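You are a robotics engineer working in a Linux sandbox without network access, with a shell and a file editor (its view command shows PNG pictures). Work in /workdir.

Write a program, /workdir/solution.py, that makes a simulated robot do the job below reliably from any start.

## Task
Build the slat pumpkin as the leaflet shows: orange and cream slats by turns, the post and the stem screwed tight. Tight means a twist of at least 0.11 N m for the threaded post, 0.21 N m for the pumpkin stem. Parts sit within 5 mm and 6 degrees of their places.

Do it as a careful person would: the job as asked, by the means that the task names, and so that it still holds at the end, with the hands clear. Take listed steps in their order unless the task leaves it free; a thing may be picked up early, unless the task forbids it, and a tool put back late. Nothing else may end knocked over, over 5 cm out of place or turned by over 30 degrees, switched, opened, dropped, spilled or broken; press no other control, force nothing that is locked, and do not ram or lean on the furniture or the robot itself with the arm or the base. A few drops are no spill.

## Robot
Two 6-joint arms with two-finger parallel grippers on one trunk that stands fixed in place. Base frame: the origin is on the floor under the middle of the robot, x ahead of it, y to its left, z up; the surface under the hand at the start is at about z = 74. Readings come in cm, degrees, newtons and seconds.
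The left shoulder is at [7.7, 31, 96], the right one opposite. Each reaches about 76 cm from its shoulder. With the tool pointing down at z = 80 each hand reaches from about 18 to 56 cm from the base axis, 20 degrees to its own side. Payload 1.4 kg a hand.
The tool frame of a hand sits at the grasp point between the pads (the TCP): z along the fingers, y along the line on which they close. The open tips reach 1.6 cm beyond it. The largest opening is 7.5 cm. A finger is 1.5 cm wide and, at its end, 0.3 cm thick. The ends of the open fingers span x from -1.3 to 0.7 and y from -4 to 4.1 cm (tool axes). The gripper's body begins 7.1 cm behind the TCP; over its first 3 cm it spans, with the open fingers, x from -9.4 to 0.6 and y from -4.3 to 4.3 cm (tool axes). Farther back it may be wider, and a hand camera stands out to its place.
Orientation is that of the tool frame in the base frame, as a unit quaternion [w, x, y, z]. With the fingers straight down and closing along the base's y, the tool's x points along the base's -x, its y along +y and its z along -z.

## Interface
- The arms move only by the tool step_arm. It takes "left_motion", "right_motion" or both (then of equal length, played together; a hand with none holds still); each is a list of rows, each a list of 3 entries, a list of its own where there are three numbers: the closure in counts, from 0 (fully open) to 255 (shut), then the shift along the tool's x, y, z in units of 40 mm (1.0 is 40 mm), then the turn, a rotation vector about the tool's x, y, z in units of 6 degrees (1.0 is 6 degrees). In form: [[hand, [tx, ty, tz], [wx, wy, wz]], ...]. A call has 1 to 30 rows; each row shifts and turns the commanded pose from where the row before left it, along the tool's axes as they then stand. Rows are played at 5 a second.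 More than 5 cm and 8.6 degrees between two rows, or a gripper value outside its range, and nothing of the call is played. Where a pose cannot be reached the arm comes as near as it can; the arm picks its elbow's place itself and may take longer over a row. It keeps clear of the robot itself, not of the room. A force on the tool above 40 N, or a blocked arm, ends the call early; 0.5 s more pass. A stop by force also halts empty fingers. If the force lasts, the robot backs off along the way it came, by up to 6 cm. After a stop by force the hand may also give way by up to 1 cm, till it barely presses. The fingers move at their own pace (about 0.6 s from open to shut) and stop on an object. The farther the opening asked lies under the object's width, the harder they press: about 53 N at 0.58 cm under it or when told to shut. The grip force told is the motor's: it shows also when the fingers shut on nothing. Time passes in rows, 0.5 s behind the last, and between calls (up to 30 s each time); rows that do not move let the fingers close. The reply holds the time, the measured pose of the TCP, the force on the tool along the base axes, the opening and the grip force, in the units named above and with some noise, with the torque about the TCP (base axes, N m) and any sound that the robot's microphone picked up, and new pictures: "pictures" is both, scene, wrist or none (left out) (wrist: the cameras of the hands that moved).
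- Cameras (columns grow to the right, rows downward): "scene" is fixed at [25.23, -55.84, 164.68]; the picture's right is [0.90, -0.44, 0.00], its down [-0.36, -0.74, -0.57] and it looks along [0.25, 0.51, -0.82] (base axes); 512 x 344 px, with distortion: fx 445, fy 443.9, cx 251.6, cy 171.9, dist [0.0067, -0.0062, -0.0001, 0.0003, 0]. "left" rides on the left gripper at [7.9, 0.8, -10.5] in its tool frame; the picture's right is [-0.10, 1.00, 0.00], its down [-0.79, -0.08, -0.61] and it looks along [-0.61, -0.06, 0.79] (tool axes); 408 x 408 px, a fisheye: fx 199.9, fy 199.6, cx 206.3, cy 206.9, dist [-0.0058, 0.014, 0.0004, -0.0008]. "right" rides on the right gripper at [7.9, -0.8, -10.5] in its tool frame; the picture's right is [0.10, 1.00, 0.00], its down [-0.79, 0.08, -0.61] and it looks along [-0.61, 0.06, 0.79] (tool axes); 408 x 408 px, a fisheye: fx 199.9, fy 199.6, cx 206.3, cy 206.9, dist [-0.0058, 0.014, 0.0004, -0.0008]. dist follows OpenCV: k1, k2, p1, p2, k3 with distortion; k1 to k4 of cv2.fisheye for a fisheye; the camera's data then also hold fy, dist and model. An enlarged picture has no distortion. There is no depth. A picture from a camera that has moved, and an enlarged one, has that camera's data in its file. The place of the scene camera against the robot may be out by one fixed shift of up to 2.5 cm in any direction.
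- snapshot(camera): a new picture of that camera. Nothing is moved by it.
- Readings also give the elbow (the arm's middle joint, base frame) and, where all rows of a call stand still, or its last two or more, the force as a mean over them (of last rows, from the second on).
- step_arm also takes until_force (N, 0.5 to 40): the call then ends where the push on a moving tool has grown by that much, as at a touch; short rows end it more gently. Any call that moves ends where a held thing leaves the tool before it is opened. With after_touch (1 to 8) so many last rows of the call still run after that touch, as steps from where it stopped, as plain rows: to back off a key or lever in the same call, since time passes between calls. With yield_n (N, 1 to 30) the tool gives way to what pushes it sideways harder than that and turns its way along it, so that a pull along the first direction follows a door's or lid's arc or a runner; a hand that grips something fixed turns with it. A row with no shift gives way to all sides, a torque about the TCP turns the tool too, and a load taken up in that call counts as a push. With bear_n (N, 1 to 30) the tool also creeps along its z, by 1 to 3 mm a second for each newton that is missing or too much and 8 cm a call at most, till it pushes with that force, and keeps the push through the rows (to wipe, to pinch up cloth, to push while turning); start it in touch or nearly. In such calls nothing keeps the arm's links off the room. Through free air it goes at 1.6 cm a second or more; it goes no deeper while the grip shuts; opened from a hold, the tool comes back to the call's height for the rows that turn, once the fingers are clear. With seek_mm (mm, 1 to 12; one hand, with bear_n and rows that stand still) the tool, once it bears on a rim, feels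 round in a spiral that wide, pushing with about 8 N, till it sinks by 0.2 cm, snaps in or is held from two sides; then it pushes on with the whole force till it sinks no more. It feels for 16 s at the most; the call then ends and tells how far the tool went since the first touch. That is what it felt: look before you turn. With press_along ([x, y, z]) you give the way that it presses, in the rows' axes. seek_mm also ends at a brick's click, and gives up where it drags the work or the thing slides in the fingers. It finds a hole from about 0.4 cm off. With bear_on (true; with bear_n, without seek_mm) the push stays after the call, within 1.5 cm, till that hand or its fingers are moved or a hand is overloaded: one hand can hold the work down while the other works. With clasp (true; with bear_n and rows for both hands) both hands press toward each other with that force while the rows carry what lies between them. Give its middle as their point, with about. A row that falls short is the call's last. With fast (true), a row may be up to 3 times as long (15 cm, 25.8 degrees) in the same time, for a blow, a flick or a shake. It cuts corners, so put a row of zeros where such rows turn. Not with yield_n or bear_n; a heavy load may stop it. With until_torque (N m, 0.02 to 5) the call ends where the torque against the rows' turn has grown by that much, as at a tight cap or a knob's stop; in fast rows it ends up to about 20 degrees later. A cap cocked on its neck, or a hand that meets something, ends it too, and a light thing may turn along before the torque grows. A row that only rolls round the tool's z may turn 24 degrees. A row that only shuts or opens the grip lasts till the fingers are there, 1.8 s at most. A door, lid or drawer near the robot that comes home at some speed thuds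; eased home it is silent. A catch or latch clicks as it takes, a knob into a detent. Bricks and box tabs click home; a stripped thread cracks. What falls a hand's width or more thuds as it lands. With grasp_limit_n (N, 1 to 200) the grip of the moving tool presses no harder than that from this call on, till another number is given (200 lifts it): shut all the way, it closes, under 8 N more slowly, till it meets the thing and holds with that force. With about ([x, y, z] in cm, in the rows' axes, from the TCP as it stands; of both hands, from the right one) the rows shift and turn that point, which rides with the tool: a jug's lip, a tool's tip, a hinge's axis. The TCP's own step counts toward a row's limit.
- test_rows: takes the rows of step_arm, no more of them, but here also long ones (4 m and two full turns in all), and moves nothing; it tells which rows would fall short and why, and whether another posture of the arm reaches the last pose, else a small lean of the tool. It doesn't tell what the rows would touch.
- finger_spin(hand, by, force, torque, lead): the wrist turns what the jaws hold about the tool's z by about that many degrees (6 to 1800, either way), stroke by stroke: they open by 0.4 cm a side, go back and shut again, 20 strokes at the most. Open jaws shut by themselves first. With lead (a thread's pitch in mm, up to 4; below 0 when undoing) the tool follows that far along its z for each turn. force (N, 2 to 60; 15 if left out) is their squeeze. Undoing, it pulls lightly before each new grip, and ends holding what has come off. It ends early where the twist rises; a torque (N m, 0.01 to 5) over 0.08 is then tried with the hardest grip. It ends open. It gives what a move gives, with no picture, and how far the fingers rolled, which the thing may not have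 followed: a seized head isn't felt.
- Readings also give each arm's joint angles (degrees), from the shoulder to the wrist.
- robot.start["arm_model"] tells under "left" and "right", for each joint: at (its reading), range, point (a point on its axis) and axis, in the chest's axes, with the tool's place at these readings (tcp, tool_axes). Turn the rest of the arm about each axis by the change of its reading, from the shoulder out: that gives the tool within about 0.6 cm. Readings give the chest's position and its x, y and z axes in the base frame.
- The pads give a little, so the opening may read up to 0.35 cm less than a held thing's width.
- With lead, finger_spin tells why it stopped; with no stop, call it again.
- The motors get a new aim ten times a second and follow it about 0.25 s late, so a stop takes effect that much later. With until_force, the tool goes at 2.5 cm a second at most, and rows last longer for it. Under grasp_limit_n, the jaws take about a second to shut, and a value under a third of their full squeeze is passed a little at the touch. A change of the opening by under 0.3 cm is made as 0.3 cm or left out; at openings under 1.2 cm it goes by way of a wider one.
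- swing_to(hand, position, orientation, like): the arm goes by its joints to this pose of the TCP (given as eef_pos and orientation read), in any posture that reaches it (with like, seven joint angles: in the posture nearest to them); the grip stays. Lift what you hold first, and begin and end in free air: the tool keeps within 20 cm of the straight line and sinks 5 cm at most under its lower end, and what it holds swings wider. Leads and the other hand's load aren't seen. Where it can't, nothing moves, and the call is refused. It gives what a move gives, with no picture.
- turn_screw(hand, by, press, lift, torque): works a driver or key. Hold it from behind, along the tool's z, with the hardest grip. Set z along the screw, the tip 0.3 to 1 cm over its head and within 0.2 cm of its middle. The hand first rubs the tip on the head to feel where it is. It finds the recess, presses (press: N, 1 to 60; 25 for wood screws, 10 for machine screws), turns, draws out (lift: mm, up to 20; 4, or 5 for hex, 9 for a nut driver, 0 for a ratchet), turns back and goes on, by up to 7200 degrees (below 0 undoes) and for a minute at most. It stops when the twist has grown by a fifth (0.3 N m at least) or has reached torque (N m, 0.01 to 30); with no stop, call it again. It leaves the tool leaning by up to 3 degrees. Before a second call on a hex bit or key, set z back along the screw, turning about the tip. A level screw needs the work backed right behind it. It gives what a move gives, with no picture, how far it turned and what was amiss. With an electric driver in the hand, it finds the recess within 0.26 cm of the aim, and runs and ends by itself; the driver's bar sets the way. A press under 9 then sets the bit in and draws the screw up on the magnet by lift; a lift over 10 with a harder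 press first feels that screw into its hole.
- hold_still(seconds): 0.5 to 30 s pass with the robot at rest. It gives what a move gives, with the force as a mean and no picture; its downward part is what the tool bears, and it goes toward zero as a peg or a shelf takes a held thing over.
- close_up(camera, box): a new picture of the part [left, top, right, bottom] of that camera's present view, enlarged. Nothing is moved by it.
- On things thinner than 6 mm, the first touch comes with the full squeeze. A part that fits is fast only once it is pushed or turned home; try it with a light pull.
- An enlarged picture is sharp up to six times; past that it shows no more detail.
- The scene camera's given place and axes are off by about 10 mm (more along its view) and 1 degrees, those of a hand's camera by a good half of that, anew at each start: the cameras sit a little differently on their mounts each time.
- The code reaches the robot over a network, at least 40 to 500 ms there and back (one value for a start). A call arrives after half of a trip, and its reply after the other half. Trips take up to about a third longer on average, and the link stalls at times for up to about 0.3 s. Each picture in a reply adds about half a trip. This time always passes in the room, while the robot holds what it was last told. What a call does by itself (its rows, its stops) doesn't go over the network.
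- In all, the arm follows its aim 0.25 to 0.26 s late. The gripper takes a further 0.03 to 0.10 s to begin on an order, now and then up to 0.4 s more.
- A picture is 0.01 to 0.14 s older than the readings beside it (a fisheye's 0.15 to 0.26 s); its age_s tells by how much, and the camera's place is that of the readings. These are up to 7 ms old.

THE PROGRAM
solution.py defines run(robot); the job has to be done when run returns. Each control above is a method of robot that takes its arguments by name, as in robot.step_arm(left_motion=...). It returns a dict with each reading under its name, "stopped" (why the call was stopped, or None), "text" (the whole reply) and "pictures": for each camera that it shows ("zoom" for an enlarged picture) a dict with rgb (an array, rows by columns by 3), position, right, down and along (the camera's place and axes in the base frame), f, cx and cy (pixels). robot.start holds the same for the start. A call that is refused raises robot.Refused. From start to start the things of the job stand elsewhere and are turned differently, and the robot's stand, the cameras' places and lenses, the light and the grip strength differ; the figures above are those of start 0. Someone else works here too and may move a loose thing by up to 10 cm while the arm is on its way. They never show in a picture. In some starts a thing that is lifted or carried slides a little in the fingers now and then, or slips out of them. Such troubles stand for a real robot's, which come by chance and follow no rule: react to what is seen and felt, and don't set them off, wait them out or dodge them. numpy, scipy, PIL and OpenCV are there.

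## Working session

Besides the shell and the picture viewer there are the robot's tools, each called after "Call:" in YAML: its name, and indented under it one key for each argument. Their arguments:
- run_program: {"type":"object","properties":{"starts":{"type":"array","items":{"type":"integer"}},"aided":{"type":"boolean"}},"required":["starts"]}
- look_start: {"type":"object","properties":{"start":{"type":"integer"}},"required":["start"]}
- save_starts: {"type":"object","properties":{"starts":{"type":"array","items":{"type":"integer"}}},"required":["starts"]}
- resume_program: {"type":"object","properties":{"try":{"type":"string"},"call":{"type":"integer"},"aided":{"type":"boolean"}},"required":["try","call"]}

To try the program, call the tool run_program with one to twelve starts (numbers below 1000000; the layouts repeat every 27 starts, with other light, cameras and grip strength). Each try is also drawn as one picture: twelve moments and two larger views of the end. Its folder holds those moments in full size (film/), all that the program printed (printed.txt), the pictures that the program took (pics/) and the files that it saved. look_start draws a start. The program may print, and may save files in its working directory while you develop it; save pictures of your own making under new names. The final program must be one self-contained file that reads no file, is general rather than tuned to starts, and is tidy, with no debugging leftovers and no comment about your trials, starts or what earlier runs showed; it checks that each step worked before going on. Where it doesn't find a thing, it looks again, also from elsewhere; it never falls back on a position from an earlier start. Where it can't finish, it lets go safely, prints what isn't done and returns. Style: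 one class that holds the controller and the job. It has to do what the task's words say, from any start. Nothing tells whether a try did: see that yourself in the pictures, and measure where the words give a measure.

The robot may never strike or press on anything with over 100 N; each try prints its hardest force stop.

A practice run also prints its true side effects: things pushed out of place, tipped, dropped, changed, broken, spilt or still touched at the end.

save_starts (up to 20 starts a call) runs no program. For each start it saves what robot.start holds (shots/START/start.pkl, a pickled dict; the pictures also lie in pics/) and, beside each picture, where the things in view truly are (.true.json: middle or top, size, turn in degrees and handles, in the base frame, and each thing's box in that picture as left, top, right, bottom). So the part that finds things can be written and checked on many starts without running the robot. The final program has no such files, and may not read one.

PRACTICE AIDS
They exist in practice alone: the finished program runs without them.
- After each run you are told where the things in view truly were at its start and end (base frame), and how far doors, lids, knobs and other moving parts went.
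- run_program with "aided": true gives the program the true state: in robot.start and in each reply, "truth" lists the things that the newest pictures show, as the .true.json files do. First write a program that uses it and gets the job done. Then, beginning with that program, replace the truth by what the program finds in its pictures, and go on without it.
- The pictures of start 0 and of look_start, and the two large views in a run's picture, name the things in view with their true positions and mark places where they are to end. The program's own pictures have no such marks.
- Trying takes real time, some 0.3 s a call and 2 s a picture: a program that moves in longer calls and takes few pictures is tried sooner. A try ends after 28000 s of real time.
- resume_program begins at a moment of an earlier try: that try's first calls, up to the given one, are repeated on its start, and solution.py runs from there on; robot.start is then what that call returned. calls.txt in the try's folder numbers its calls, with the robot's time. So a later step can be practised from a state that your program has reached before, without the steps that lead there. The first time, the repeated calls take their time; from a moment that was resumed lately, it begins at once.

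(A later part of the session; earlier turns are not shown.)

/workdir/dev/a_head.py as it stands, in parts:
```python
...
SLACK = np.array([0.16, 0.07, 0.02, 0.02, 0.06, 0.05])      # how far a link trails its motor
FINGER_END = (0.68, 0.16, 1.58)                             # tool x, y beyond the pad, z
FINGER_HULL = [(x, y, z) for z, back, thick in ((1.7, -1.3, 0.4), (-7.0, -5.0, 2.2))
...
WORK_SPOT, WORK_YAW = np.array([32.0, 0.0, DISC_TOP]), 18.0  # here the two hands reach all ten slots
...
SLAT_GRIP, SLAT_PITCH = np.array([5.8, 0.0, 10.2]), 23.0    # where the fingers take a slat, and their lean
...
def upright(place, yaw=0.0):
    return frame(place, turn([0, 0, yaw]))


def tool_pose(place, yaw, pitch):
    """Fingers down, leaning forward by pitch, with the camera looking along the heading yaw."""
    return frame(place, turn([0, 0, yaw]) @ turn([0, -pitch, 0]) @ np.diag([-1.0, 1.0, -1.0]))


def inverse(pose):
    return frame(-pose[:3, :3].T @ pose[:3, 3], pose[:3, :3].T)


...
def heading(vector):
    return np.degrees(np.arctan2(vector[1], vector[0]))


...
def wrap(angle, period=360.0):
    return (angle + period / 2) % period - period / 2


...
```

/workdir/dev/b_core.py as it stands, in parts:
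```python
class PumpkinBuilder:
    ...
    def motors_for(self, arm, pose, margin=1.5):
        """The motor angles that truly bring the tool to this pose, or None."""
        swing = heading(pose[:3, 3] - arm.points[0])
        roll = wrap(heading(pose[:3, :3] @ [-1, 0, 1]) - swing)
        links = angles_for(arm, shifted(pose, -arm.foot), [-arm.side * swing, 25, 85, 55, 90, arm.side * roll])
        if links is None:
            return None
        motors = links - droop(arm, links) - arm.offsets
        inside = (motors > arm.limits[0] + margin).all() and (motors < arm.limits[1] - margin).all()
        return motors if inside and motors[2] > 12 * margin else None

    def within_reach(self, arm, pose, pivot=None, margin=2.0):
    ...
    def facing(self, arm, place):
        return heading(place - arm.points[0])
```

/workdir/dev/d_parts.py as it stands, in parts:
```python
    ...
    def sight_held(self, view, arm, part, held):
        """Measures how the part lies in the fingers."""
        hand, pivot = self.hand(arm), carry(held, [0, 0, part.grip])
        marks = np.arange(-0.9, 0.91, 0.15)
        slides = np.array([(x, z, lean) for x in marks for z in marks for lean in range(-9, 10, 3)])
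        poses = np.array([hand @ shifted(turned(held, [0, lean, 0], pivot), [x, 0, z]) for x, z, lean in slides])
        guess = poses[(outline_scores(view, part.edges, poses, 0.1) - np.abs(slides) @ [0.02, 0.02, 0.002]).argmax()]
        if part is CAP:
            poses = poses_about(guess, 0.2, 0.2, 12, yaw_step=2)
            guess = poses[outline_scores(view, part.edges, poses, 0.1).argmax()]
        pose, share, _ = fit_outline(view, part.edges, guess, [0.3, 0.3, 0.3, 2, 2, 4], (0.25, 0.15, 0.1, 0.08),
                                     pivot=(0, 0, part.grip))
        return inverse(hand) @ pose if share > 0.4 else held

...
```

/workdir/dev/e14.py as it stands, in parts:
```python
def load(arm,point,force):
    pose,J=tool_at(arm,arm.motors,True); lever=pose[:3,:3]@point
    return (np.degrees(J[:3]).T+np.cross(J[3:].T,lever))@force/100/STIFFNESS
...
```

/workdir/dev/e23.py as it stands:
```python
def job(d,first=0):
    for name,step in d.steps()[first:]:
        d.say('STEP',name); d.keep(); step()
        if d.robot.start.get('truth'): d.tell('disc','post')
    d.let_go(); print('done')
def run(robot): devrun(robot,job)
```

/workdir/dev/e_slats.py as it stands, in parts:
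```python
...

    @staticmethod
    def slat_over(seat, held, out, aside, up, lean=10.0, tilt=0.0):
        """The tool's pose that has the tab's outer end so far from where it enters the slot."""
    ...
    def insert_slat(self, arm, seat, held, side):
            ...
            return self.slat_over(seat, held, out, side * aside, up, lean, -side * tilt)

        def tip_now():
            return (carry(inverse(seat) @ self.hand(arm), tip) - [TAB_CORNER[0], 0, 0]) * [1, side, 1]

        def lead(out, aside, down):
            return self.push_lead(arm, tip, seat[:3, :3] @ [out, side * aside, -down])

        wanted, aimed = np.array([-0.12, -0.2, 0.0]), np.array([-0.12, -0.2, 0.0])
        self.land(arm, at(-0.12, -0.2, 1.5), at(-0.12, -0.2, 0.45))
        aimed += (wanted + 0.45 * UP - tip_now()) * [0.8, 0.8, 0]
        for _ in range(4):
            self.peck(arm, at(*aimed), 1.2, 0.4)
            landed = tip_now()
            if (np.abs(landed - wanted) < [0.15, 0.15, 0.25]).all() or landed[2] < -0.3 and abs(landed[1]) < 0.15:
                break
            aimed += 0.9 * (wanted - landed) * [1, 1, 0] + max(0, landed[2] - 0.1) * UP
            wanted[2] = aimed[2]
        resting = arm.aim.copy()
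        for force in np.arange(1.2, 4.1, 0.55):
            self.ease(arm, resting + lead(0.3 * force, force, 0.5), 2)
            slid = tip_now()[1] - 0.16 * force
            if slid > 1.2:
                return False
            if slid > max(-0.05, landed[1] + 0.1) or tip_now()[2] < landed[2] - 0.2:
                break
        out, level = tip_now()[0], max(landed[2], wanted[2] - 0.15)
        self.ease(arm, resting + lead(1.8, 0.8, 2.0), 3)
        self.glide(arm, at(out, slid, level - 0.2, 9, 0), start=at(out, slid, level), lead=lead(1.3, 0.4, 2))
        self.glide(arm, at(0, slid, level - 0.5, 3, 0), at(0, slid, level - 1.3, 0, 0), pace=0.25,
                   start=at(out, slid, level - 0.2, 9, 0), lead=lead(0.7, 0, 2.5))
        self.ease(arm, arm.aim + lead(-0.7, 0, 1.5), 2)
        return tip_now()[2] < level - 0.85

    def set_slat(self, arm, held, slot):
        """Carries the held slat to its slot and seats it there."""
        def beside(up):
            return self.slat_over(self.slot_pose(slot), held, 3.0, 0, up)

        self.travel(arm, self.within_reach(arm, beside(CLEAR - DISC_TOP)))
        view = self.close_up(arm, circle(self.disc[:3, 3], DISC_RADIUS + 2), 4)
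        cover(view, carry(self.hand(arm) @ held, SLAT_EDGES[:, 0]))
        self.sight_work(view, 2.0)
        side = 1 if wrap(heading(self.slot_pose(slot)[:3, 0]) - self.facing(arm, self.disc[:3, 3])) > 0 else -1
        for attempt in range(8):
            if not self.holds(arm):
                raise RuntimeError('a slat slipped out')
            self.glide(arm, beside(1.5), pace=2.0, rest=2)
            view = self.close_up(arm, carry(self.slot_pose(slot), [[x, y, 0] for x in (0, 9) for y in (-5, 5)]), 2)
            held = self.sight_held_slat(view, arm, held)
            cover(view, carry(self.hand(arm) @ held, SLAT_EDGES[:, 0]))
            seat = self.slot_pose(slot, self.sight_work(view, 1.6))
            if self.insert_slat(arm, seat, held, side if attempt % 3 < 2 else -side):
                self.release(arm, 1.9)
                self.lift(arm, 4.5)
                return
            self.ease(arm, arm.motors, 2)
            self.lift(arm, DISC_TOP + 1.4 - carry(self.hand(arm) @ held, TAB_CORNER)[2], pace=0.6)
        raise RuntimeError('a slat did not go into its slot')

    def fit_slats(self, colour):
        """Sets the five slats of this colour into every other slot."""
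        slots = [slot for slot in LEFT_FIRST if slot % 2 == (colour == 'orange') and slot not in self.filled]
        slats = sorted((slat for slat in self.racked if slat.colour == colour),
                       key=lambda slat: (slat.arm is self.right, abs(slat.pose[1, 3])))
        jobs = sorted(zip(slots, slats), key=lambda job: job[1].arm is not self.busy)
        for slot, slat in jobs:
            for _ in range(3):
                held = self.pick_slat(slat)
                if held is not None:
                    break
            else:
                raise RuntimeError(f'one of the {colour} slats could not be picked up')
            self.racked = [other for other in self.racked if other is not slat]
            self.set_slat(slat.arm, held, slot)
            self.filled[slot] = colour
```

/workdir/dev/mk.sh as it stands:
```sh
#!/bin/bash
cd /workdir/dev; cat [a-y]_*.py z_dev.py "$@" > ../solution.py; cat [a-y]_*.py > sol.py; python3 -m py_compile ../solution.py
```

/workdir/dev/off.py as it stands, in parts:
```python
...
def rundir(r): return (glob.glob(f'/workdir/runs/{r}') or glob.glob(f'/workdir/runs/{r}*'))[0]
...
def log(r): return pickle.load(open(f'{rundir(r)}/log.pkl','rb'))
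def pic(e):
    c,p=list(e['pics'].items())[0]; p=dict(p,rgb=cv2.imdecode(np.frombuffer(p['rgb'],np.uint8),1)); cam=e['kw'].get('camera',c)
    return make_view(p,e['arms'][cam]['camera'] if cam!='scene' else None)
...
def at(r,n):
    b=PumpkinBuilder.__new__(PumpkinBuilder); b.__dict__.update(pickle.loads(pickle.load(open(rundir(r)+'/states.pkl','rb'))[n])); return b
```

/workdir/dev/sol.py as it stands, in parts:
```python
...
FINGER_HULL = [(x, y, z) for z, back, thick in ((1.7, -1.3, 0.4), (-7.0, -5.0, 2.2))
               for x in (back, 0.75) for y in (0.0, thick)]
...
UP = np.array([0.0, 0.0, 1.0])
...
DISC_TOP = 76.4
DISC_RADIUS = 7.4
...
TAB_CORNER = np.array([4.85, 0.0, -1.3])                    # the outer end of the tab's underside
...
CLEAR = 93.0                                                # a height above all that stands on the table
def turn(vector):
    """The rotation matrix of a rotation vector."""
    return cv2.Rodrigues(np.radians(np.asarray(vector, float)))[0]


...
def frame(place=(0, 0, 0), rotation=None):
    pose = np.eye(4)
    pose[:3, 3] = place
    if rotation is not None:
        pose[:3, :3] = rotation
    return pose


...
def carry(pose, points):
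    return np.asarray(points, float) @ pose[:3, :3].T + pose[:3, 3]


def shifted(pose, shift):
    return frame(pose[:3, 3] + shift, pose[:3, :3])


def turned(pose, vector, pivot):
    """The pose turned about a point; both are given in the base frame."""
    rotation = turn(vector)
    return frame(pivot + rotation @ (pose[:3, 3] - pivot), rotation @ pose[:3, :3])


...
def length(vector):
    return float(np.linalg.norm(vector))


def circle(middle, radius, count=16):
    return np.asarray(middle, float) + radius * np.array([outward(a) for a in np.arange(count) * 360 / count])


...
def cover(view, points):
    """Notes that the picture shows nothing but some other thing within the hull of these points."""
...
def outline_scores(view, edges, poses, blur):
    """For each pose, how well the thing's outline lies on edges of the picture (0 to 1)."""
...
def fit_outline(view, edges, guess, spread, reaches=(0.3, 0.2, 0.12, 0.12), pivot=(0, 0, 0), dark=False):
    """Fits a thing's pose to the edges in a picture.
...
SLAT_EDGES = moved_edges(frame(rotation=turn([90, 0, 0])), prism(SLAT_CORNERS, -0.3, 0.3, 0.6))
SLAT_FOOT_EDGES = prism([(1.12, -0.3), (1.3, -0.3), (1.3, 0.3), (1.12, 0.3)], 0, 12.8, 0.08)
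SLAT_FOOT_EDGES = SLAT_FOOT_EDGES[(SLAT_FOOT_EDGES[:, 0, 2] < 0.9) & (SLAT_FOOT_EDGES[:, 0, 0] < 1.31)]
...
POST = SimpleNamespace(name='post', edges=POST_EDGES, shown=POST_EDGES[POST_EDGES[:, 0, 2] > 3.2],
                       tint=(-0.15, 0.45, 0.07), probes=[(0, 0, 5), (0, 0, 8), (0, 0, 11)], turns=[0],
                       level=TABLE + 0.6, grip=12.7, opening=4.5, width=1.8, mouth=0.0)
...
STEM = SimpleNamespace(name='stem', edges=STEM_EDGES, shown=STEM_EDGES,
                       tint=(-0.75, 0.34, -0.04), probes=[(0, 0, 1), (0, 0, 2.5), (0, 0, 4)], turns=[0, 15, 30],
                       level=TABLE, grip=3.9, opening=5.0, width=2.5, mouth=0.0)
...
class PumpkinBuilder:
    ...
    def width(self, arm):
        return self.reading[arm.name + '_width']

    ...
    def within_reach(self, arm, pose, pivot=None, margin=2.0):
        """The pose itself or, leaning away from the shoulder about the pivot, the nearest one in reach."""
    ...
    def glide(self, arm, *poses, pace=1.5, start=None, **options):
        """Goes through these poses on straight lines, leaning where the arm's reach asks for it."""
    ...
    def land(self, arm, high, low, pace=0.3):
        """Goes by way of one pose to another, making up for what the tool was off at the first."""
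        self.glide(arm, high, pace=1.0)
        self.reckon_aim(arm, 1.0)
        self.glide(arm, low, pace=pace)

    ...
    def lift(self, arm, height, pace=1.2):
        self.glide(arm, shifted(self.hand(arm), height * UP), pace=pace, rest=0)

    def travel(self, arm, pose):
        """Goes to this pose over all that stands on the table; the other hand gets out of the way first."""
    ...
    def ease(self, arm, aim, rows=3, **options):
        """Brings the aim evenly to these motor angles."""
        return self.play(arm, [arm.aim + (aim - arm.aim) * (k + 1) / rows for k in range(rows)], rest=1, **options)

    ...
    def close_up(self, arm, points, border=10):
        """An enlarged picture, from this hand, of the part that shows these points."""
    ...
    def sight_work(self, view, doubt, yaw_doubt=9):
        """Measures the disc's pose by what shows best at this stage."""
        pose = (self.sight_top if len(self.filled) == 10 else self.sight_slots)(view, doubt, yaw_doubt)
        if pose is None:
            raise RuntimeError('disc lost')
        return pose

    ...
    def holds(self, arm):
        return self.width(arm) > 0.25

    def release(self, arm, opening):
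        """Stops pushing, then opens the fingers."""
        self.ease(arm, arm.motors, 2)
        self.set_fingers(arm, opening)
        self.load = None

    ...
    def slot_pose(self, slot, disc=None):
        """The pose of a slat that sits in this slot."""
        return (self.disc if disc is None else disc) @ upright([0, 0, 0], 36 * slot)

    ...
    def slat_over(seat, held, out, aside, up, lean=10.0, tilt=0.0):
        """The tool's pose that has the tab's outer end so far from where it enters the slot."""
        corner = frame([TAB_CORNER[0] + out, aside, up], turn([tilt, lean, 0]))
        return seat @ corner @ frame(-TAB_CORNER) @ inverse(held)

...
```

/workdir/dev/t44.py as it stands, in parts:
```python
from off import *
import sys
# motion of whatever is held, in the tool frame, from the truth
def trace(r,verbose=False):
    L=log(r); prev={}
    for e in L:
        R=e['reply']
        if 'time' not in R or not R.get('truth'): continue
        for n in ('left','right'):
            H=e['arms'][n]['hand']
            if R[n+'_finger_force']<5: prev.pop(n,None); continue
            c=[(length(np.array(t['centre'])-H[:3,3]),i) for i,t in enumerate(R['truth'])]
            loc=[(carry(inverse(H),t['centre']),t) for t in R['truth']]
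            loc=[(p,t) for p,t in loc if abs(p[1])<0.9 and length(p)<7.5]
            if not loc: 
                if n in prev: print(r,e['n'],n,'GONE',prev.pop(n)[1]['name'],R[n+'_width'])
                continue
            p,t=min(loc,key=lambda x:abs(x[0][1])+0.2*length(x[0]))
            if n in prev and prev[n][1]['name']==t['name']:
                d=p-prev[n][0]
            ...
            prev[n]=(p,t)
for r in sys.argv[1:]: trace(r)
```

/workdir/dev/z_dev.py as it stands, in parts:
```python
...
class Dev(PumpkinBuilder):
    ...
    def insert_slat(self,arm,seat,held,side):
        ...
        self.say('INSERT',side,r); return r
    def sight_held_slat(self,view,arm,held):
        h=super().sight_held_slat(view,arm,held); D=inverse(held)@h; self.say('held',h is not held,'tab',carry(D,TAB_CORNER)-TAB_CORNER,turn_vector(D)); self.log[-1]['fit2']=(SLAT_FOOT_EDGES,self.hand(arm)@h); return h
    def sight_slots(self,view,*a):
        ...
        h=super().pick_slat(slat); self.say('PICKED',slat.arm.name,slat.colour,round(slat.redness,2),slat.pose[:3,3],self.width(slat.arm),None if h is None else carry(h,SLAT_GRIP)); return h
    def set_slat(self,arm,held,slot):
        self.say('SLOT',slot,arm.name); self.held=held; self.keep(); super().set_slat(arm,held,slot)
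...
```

```bash
cd /workdir/dev && python3 - <<'EOF'
import re
s=open('b_core.py').read()
old="""        inside = (motors > arm.limits[0] + margin).all() and (motors < arm.limits[1] - margin).all()
        return motors if inside and motors[2] > 12 * margin else None
"""
new="""        room = min((np.minimum(motors, links) - arm.limits[0]).min(), (arm.limits[1] - np.maximum(motors, links)).min(),
                   WRIST_FOLD - links[3] - abs(links[4] - 90), motors[2] / 12)
        return motors if room > margin else None
"""
assert old in s
open('b_core.py','w').write(s.replace(old,new))
s=open('a_head.py').read()
s=s.replace("FINGER_END = (","WRIST_FOLD = 105.0                                          # both wrist bends together; then the hand meets the forearm\nFINGER_END = (",1)
open('a_head.py','w').write(s)
EOF
./mk.sh e23.py; cat > t47.py <<'EOF'
from off import *
import sys
b=at(sys.argv[1],300); held=inverse(tool_pose(SLAT_GRIP,0,SLAT_PITCH))
jobs=[(b.left,s) for s in (5,7,1,6,0)]+[(b.right,s) for s in (9,3,8,2,4)]
for dyaw in (-8,0,8):
    print('yaw',dyaw)
    for dx in range(8,-7,-2):
        row=''
        for dy in range(8,-9,-2):
            disc=upright(WORK_SPOT+[dx,dy,0],WORK_YAW+dyaw); bad=''
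            for arm,slot in jobs:
                seat=b.slot_pose(slot,disc); side=1 if wrap(heading(seat[:3,0])-b.facing(arm,disc[:3,3]))>0 else -1
                P=[b.slat_over(seat,held,0,0,1.5,10,-6*side),b.slat_over(seat,held,0,0,-1.3,0,0),b.slat_over(seat,held,0,0,0,9,0)]
                if any(b.motors_for(arm,p,2.0) is None for p in P): bad+=str(slot)
            row+='%6s'%(bad or '.')
        print('%3d'%dx,row)
EOF
python3 t47.py 030_start8; python3 t47.py 030_start2
```

```text
yaw -8
  8 593824    52    52     5     5    50   570   570571604
  6   5382    52     5     5     5     5    57   570 57160
  4     52    52     5     5     5     5     5    57   570
  2    582     5     5     5     5     5     5     5     7
  0     58    58     5     5     5     5     5     .     7
 -2     58    58    58    58     5     .     .     .     .
 -4     58    58    58    58     8     .     .     .     .
 -6     58    58     8     8     8     8     .     .     .
yaw 0
  8 593824    52    52     5    54   574  5704571604571604
  6     52    52     5     5     5     .    74  5704571604
  4     52     5     5     5     .     .     .    74  5704
  2     52     5     5     .     .     .     .     .    74
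  0      5     5     .     .     .     .     .     .     7
 -2      5     .     .     .     .     .     .     .     .
 -4      .     .     .     .     .     .     .     .     .
 -6      8     8     .     .     .     .     .     .     .
yaw 8
  8   5924  5924     4     4     4    74   704571604571604
  6   5924    24     4     4     4     4    74   764571604
  4      2     .     4     4     4     4     4    74  7164
  2      .     .     .     .     4     4     4    74    74
  0      .     .     .     .     .     4     4     4   714
 -2      .     .     .     .     .     .     .    14    14
 -4      .     .     .     .     .     .     1     1    14
 -6      .     .     .     .     .     1     1     1     1
yaw -8
  8 593824593824    52    52     5   570   570571604571604
  6 593824    52    52     5     5     5   570   570571604
  4    532    52     5     5     5     5     5   570   570
  2    582     5     5     5     5     5     5     5   570
  0    582    58     5     5     5     5     5     .     7
 -2     58    58    58     5     5     .     .     .     .
 -4     58    58    58    58     8     .     .     .     .
 -6     58    58     8     8     8     8     .     .     .
yaw 0
  8 593824  5924    52    54    54  5704  5704571604571604
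  6 593824    52    52     5    54    54    74  5704571604
  4     52    52     5     5     .     4    74    74571604
  2     52     5     5     .     .     .     4    74    74
  0     52     5     .     .     .     .     .     4    74
 -2      5     .     .     .     .     .     .     .     7
 -4      .     .     .     .     .     .     .     .     .
 -6      8     .     .     .     .     .     .     .     .
yaw 8
  8 593824  5924   924     4    74    74571604571604571604
  6   5924   924     4     4     4    74    74571604571604
  4    924     4     4     4     4     4    74    74571604
  2      2     .     4     4     4     4     4    74   764
  0      .     .     .     4     4     4     4     4    74
 -2      .     .     .     .     .     4     4    14   714
 -4      .     .     .     .     .     .    14    14    14
 -6      .     .     .     .     .     1     1    14    14
```

```bash
cd /workdir/dev && python3 t44.py 030_start2 030_start5 030_start8 029_start0 029_start1 029_start13 029_start21 | cut -c1-150; python3 - <<'EOF'
from off import *
for r,name in (('029_start13','disc'),('030_start5','cap')):
    last=None
    for e in log(r):
        for t in e['reply'].get('truth') or []:
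            if name in t['name']:
                if last and length(np.array(t['centre'])-last['centre'])>3 and e['n']<700: print(r,e['n'],last['centre'],last['yaw'],'->',t['centre'],t['yaw'],[e['arms'][a]['hand'][:3,3] for a in ('left','right')])
                last=t
EOF
```

```text
030_start2 234 left orange pumpkin slat moved in tool [-0.16  0.36  0.41] tilt 0 15 z 104.2 rows 30
030_start2 236 left orange pumpkin slat moved in tool [ 0.37 -0.33 -0.02] tilt 15 11 z 88.8 rows 10
030_start2 284 left orange pumpkin slat moved in tool [0.05 0.45 0.43] tilt 0 7 z 104.0 rows 18
030_start2 321 left orange pumpkin slat moved in tool [0.5  0.41 0.05] tilt 1 13 z 104.3 rows 16
030_start2 390 right orange pumpkin slat moved in tool [-0.05 -0.48  0.34] tilt 0 8 z 103.9 rows 23
030_start2 520 right cream pumpkin slat moved in tool [-0.17 -0.19  0.31] tilt 0 5 z 104.2 rows 17
030_start2 550 right cream pumpkin slat moved in tool [-0.02 -0.46  0.43] tilt 0 12 z 104.2 rows 28
030_start2 584 left cream pumpkin slat moved in tool [0.07 0.36 0.53] tilt 0 10 z 104.0 rows 24
030_start2 622 left cream pumpkin slat moved in tool [0.38 0.24 0.03] tilt 1 9 z 104.4 rows 12
030_start2 691 left pumpkin stem moved in tool [0.57 0.35 0.25] tilt 2 1 z 98.2 rows 12
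030_start5 249 left orange pumpkin slat moved in tool [0.23 0.48 0.37] tilt 0 15 z 103.8 rows 29
030_start5 281 left orange pumpkin slat moved in tool [-0.02  0.3   0.36] tilt 0 8 z 103.9 rows 17
030_start5 283 left orange pumpkin slat moved in tool [ 0.33  0.18 -0.07] tilt 8 11 z 88.5 rows 10
030_start5 316 left orange pumpkin slat moved in tool [ 0.65  0.16 -0.07] tilt 1 13 z 104.3 rows 16
030_start5 387 right orange pumpkin slat moved in tool [ 0.04 -0.64  0.36] tilt 1 11 z 104.6 rows 24
030_start5 389 right orange pumpkin slat moved in tool [ 0.33  0.09 -0.15] tilt 11 11 z 89.3 rows 10
030_start5 490 right cream pumpkin slat moved in tool [ 0.24 -0.45  0.25] tilt 1 16 z 105.3 rows 29
030_start5 524 left cream pumpkin slat moved in tool [0.18 0.46 0.42] tilt 1 10 z 104.1 rows 24
030_start5 557 left cream pumpkin slat moved in tool [ 0.34 -0.04  0.14] tilt 1 10 z 103.7 rows 12
030_start5 604 right leaf cap moved in tool [-1.03  0.19 -0.53] tilt 0 1 z 97.7 rows 9
030_start5 605 right leaf cap moved in tool [ 1.22 -0.56  1.12] tilt 1 1 z 98.8 rows 13
030_start5 634 left pumpkin stem moved in tool [0.51 0.14 0.09] tilt 1 0 z 97.9 rows 14
030_start8 103 left threaded post moved in tool [0.33 0.06 0.04] tilt 0 0 z 94.6 rows 25
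030_start8 256 left orange pumpkin slat moved in tool [-0.16  0.21  0.42] tilt 1 17 z 105.4 rows 30
030_start8 289 left orange pumpkin slat moved in tool [0.08 0.21 0.35] tilt 0 8 z 104.3 rows 18
030_start8 324 left orange pumpkin slat moved in tool [0.35 0.33 0.02] tilt 0 13 z 104.1 rows 16
030_start8 402 right orange pumpkin slat moved in tool [-0.38  0.14  0.46] tilt 1 9 z 104.6 rows 23
030_start8 444 right cream pumpkin slat moved in tool [-0.33  0.01 -0.15] tilt 11 10 z 87.5 rows 7
030_start8 485 right cream pumpkin slat moved in tool [-0.09  0.19  0.37] tilt 1 7 z 104.0 rows 17
030_start8 541 right cream pumpkin slat moved in tool [-0.55 -0.02  0.47] tilt 1 12 z 104.4 rows 29
030_start8 543 right cream pumpkin slat moved in tool [ 0.35 -0.06 -0.17] tilt 12 10 z 89.0 rows 10
030_start8 570 left cream pumpkin slat moved in tool [-0.02  0.18  0.37] tilt 1 9 z 104.4 rows 23
030_start8 618 left cream pumpkin slat moved in tool [-0.12 -0.04  0.36] tilt 4 5 z 89.6 rows 5
030_start8 705 right leaf cap moved in tool [4.3  0.63 2.44] tilt 7 2 z 97.1 rows 3
030_start8 706 right leaf cap moved in tool [0.79 0.16 0.46] tilt 2 1 z 94.8 rows 4
030_start8 733 right pumpkin stem moved in tool [ 0.87 -0.03  0.73] tilt 1 3 z 98.8 rows 8
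030_start8 734 right pumpkin stem moved in tool [-1.56  0.19 -0.43] tilt 3 1 z 98.1 rows 16
030_start8 740 right pumpkin stem moved in tool [ 0.34 -0.18 -0.08] tilt 5 0 z 94.7 rows 25
030_start8 783 right pumpkin stem moved in tool [ 0.35 -0.05 -0.11] tilt 0 0 z 94.1 rows 13
029_start1 79 left threaded post moved in tool [ 0.36  0.22 -0.01] tilt 1 0 z 94.5 rows 25
029_start13 95 left threaded post moved in tool [ 0.33  0.21 -0.02] tilt 1 1 z 94.5 rows 24
029_start21 79 left threaded post moved in tool [ 0.29 -0.01  0.21] tilt 0 1 z 94.3 rows 24
029_start13 18 [50.9, -5.5, 75.8] -77.0 -> [55.1, 0.5, 75.8] -76.0 [array([25.93, 37.91, 99.18]), array([51.54, -5.58, 83.64])]
029_start13 40 [55.0, 0.4, 75.8] -76.0 -> [32.5, 0.6, 75.8] -87.0 [array([32.58, -0.07, 78.28]), array([ 26.01, -37.86,  98.92])]
030_start5 584 [64.0, -18.7, 75.1] 155.0 -> [65.0, -26.7, 75.1] 157.0 [array([25.82, 37.92, 98.85]), array([ 64.15, -19.18,  78.59])]
030_start5 603 [65.0, -26.8, 75.1] 157.0 -> [65.0, -26.9, 78.6] 157.0 [array([25.77, 37.92, 98.79]), array([ 65.01, -27.32,  78.99])]
030_start5 604 [65.0, -26.9, 78.6] 157.0 -> [59.5, -27.3, 98.3] 157.0 [array([25.77, 37.92, 98.79]), array([ 58.88, -27.73,  97.71])]
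030_start5 605 [59.5, -27.3, 98.3] 157.0 -> [29.6, -0.7, 97.8] -127.0 [array([25.77, 37.92, 98.79]), array([29.62, -0.75, 98.79])]
```

```bash
cd /workdir/dev && python3 - <<'EOF'
s=open('e_slats.py').read()
old=s[s.index('    def sight_held_slat'):s.index('    @staticmethod\n    def slat_over')]
new='''    def sight_held_slat(self, arm, held):
        """Measures, by the foot of its inner edge against the table, how the slat has turned in the fingers."""
        hand = self.hand(arm)
        view = self.close_up(arm, carry(hand @ held, [[x, y, 0] for x in (-1.5, 3.8) for y in (-2, 2)]), 6)
        leans = np.arange(-11, 11.1, 0.4)
        poses = [hand @ held @ frame(SLAT_GRIP, turn([0, lean, 0])) @ frame(-SLAT_GRIP) for lean in leans]
        guess = poses[(outline_scores(view, SLAT_FOOT_EDGES, poses, 0.06) - 0.005 * np.abs(leans)).argmax()]
        pose, share, _ = fit_outline(view, SLAT_FOOT_EDGES, guess, [0.1, 0.15, 0.02, 0.6, 0.8, 0.2],
                                     (0.2, 0.12, 0.08), pivot=SLAT_GRIP)
        return inverse(hand) @ pose if share > 0.4 else held

'''
s=s.replace(old,new)
old=s[s.index('    def set_slat'):s.index('    def fit_slats')]
new='''    def set_slat(self, arm, held, slot):
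        """Carries the held slat to its slot and seats it there."""
        def beside(up):
            return self.slat_over(self.slot_pose(slot), held, 3.0, 0, up)

        def sight(points, doubt):
            view = self.close_up(arm, points, 3)
            cover(view, carry(self.hand(arm) @ held, SLAT_EDGES[:, 0]))
            return self.sight_work(view, doubt)

        side = 1 if wrap(heading(self.slot_pose(slot)[:3, 0]) - self.facing(arm, self.disc[:3, 3])) > 0 else -1
        for attempt in range(8):
            self.travel(arm, self.within_reach(arm, beside(CLEAR - DISC_TOP)))
            if not self.holds(arm):
                raise RuntimeError('a slat slipped out')
            held = self.sight_held_slat(arm, held)
            sight(circle(self.disc[:3, 3], DISC_RADIUS + 2), 2.0)
            self.glide(arm, beside(1.5), pace=2.0, rest=2)
            seen = sight(carry(self.slot_pose(slot), [[x, y, 0] for x in (0, 9) for y in (-5, 5)]), 1.6)
            if self.insert_slat(arm, self.slot_pose(slot, seen), held, side if attempt % 3 < 2 else -side):
                self.release(arm, 1.9)
                self.lift(arm, 4.5)
                return
            self.ease(arm, arm.motors, 2)
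            self.lift(arm, DISC_TOP + 1.4 - carry(self.hand(arm) @ held, TAB_CORNER)[2], pace=0.6)
        raise RuntimeError('a slat did not go into its slot')

    def check_slat(self, arm, slot):
        """Looks down on the slat just set. Gives whether it stands in its slot."""
        pose = self.slot_pose(slot) @ tool_pose([8.5, 0, 25], 0, 10)
        self.travel(arm, self.within_reach(arm, pose))
        view = self.close_up(arm, np.vstack([circle(self.disc[:3, 3] + z * UP, 10) for z in (0, 12)]), 2)
        return True

'''
s=s.replace(old,new)
s=s.replace("""            self.filled[slot] = colour
""","""            self.filled[slot] = colour
            self.check_slat(slat.arm, slot)
""")
s=s.replace("""        wanted, aimed = np.array([-0.12, -0.2, 0.0]), np.array([-0.12, -0.2, 0.0])
        self.land(arm, at(-0.12, -0.2, 1.5), at(-0.12, -0.2, 0.45))
""","""        wanted = np.array([-0.17, -0.2, 0.0])
        aimed = wanted.copy()
        self.land(arm, at(*wanted[:2], 1.5), at(*wanted[:2], 0.45))
""")
s=s.replace("""            slid = tip_now()[1] - 0.16 * force
            if slid > 1.2:
                return False
            if slid > max(-0.05, landed[1] + 0.1) or tip_now()[2] < landed[2] - 0.2:
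                break
""","""            slid, sunk = tip_now()[1] - 0.16 * force, landed[2] - tip_now()[2]
            if slid > (1.8 if sunk > 0.35 else 1.2):
                return False
            if slid > max(-0.05, landed[1] + 0.1) or sunk > 0.2:
                break
""")
open('e_slats.py','w').write(s)
s=open('z_dev.py').read()
s=s.replace("def sight_held_slat(self,view,arm,held):\n        h=super().sight_held_slat(view,arm,held)","def sight_held_slat(self,arm,held):\n        h=super().sight_held_slat(arm,held)")
open('z_dev.py','w').write(s)
EOF
./mk.sh e23.py; cat > t48.py <<'EOF'
# lean of held post/stem under different priors
from off import *
import sys
def sight(b,view,hand,part,held,step,prior,spread):
    pivot=carry(held,[0,0,part.grip]); marks=np.arange(-0.9,0.91,0.15)
    slides=np.array([(x,z,lean) for x in marks for z in marks for lean in np.arange(-9,9.1,step)])
    poses=np.array([hand@shifted(turned(held,[0,lean,0],pivot),[x,0,z]) for x,z,lean in slides])
    guess=poses[(outline_scores(view,part.edges,poses,0.1)-np.abs(slides)@[0.02,0.02,prior]).argmax()]
    pose,share,_=fit_outline(view,part.edges,guess,[0.3,0.3,0.3,spread,spread,4],(0.25,0.15,0.1,0.08),pivot=(0,0,part.grip))
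    return pose
for r in sys.argv[1:]:
    L={e['n']:e for e in log(r)}
    first=True
    for l in open(rundir(r)+'/out.txt'):
        if 'GRIP' in l: first=True
        if '] held post' in l or '] held stem' in l:
            n=int(l.split()[0][1:]); part=POST if 'post' in l else STEM; e=L[n]; b=at(r,n); arm=b.busy; hand=e['arms'][arm.name]['hand']
            if not first: continue
            first=False
            v=pic(e); half=b.width(arm)/2
            for side in (1,-1): cover(v,carry(hand,[[x,side*(half+y),z] for x,y,z in FINGER_HULL]))
            # the grip as planned, from the load
            E=part.edges[:,0]; A=np.c_[E,np.ones(len(E))]; M=np.linalg.lstsq(A,b.load[:,0],rcond=None)[0].T; held=frame(M[:,3],M[:,:3])
            t=[t for t in e['reply'].get('truth') or [] if part.name in t['name']]
            print(r,n,part.name,'true tilt',t[0]['tilt'] if t else None,'planned',np.degrees((hand@held)[:2,2]).round(1),end=' | ')
            for a in ((3,0.002,2),(1,0.002,2),(1,0.008,1),(1,0.02,0.7)):
                p=sight(b,v,hand,part,held,*a); print(np.degrees(p[:2,2]).round(1),(p[:3,3]-(hand@held)[:3,3]).round(2),end=' ')
            print()
EOF
python3 t48.py 030_start2 030_start5 030_start8 029_start0 029_start1 029_start13 029_start21 | sed 's/  */ /g; s/\[ /[/g; s/ \]/]/g'
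```

```text
030_start2 84 post true tilt 1 planned [0.3 0.3] | [-1. -0.2] [0.1 0.09 -0.06] [-1.4 -0.1] [0.09 0.08 -0.04] [-0.2 -0.2] [0.09 0.09 -0.06] [0. -0.2] [0.08 0.09 -0.06] 
030_start2 693 stem true tilt 1 planned [-0.1 -0.1] | [-4.9 -0.7] [0.32 0.07 -0.02] [-7. -0.7] [0.36 0.06 -0.01] [-0. -0.2] [0.1 0.04 0.] [-0.1 -0.2] [0.1 0.04 0.01] 
030_start5 84 post true tilt 0 planned [0.1 -0.1] | [-0.6 0.1] [0.2 -0. -0.18] [-0.6 0.1] [0.2 -0. -0.18] [-0.3 0.1] [0.2 0. -0.18] [-0.1 0.1] [0.2 0. -0.18] 
030_start5 636 stem true tilt 0 planned [0.2 -0.2] | [0.4 -1.3] [-0.01 0.08 0.] [-1.1 -1.4] [0.08 0.09 -0.01] [0.2 -0.6] [-0.01 0.07 0.] [0.2 -0.4] [-0. 0.07 0.] 
030_start8 106 post true tilt 0 planned [-0.2 0.] | [-0.2 -0.4] [0.1 0.08 -0.04] [-0.2 -0.4] [0.1 0.08 -0.04] [-0.2 -0.4] [0.1 0.07 -0.04] [-0.2 -0.4] [0.1 0.07 -0.03] 
030_start8 736 stem true tilt 1 planned [0.3 1.] | [1.8 -3.4] [-0.08 0.22 0.11] [1.8 -3.4] [-0.08 0.22 0.11] [0.2 1.] [-0.08 0.22 0.01] [0.2 1.] [-0.08 0.22 0.01] 
029_start0 83 post true tilt 0 planned [-0.1 -0.3] | [-0.9 -0.2] [0.08 -0.02 -0.1] [-0.9 -0.2] [0.08 -0.02 -0.1] [-0.2 -0.2] [0.08 -0.02 -0.1] [-0.1 -0.2] [0.08 -0.02 -0.1] 
029_start1 82 post true tilt 0 planned [-0.1 -0.4] | [0. -0.1] [-0.14 -0.08 -0.58] [-0.2 -0.1] [-0.15 -0.08 -0.56] [-0.4 -0.1] [-0.15 -0.08 -0.54] [-0. -0.1] [-0.13 -0.08 -0.58] 
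029_start13 98 post true tilt 0 planned [-0.3 0.1] | [-3. 0.1] [0.08 -0.05 -0.09] [-2.1 0.1] [0.09 -0.05 -0.12] [-2.3 0.1] [0.09 -0.05 -0.12] [-1.3 0.1] [0.1 -0.05 -0.15] 
029_start21 82 post true tilt 0 planned [-0.1 -0.] | [-2.7 -0.7] [0.03 0.07 -0.03] [-0.6 -0.5] [0.08 0.07 -0.14] [-0.7 -0.5] [0.08 0.07 -0.13] [-0.9 -0.5] [0.07 0.07 -0.12] 
```

```bash
cd /workdir/dev && python3 - <<'EOF'
s=open('d_parts.py').read()
s=s.replace("for lean in range(-9, 10, 3)])","for lean in np.arange(-9, 9.1, 1.5)])")
s=s.replace("np.abs(slides) @ [0.02, 0.02, 0.002]","np.abs(slides) @ [0.02, 0.02, 0.009]")
s=s.replace("[0.3, 0.3, 0.3, 2, 2, 4], (0.25, 0.15, 0.1, 0.08)","[0.3, 0.3, 0.3, 1, 1, 4], (0.25, 0.15, 0.1, 0.08)")
open('d_parts.py','w').write(s)
EOF
./mk.sh e23.py
```

```text
(no output)
```

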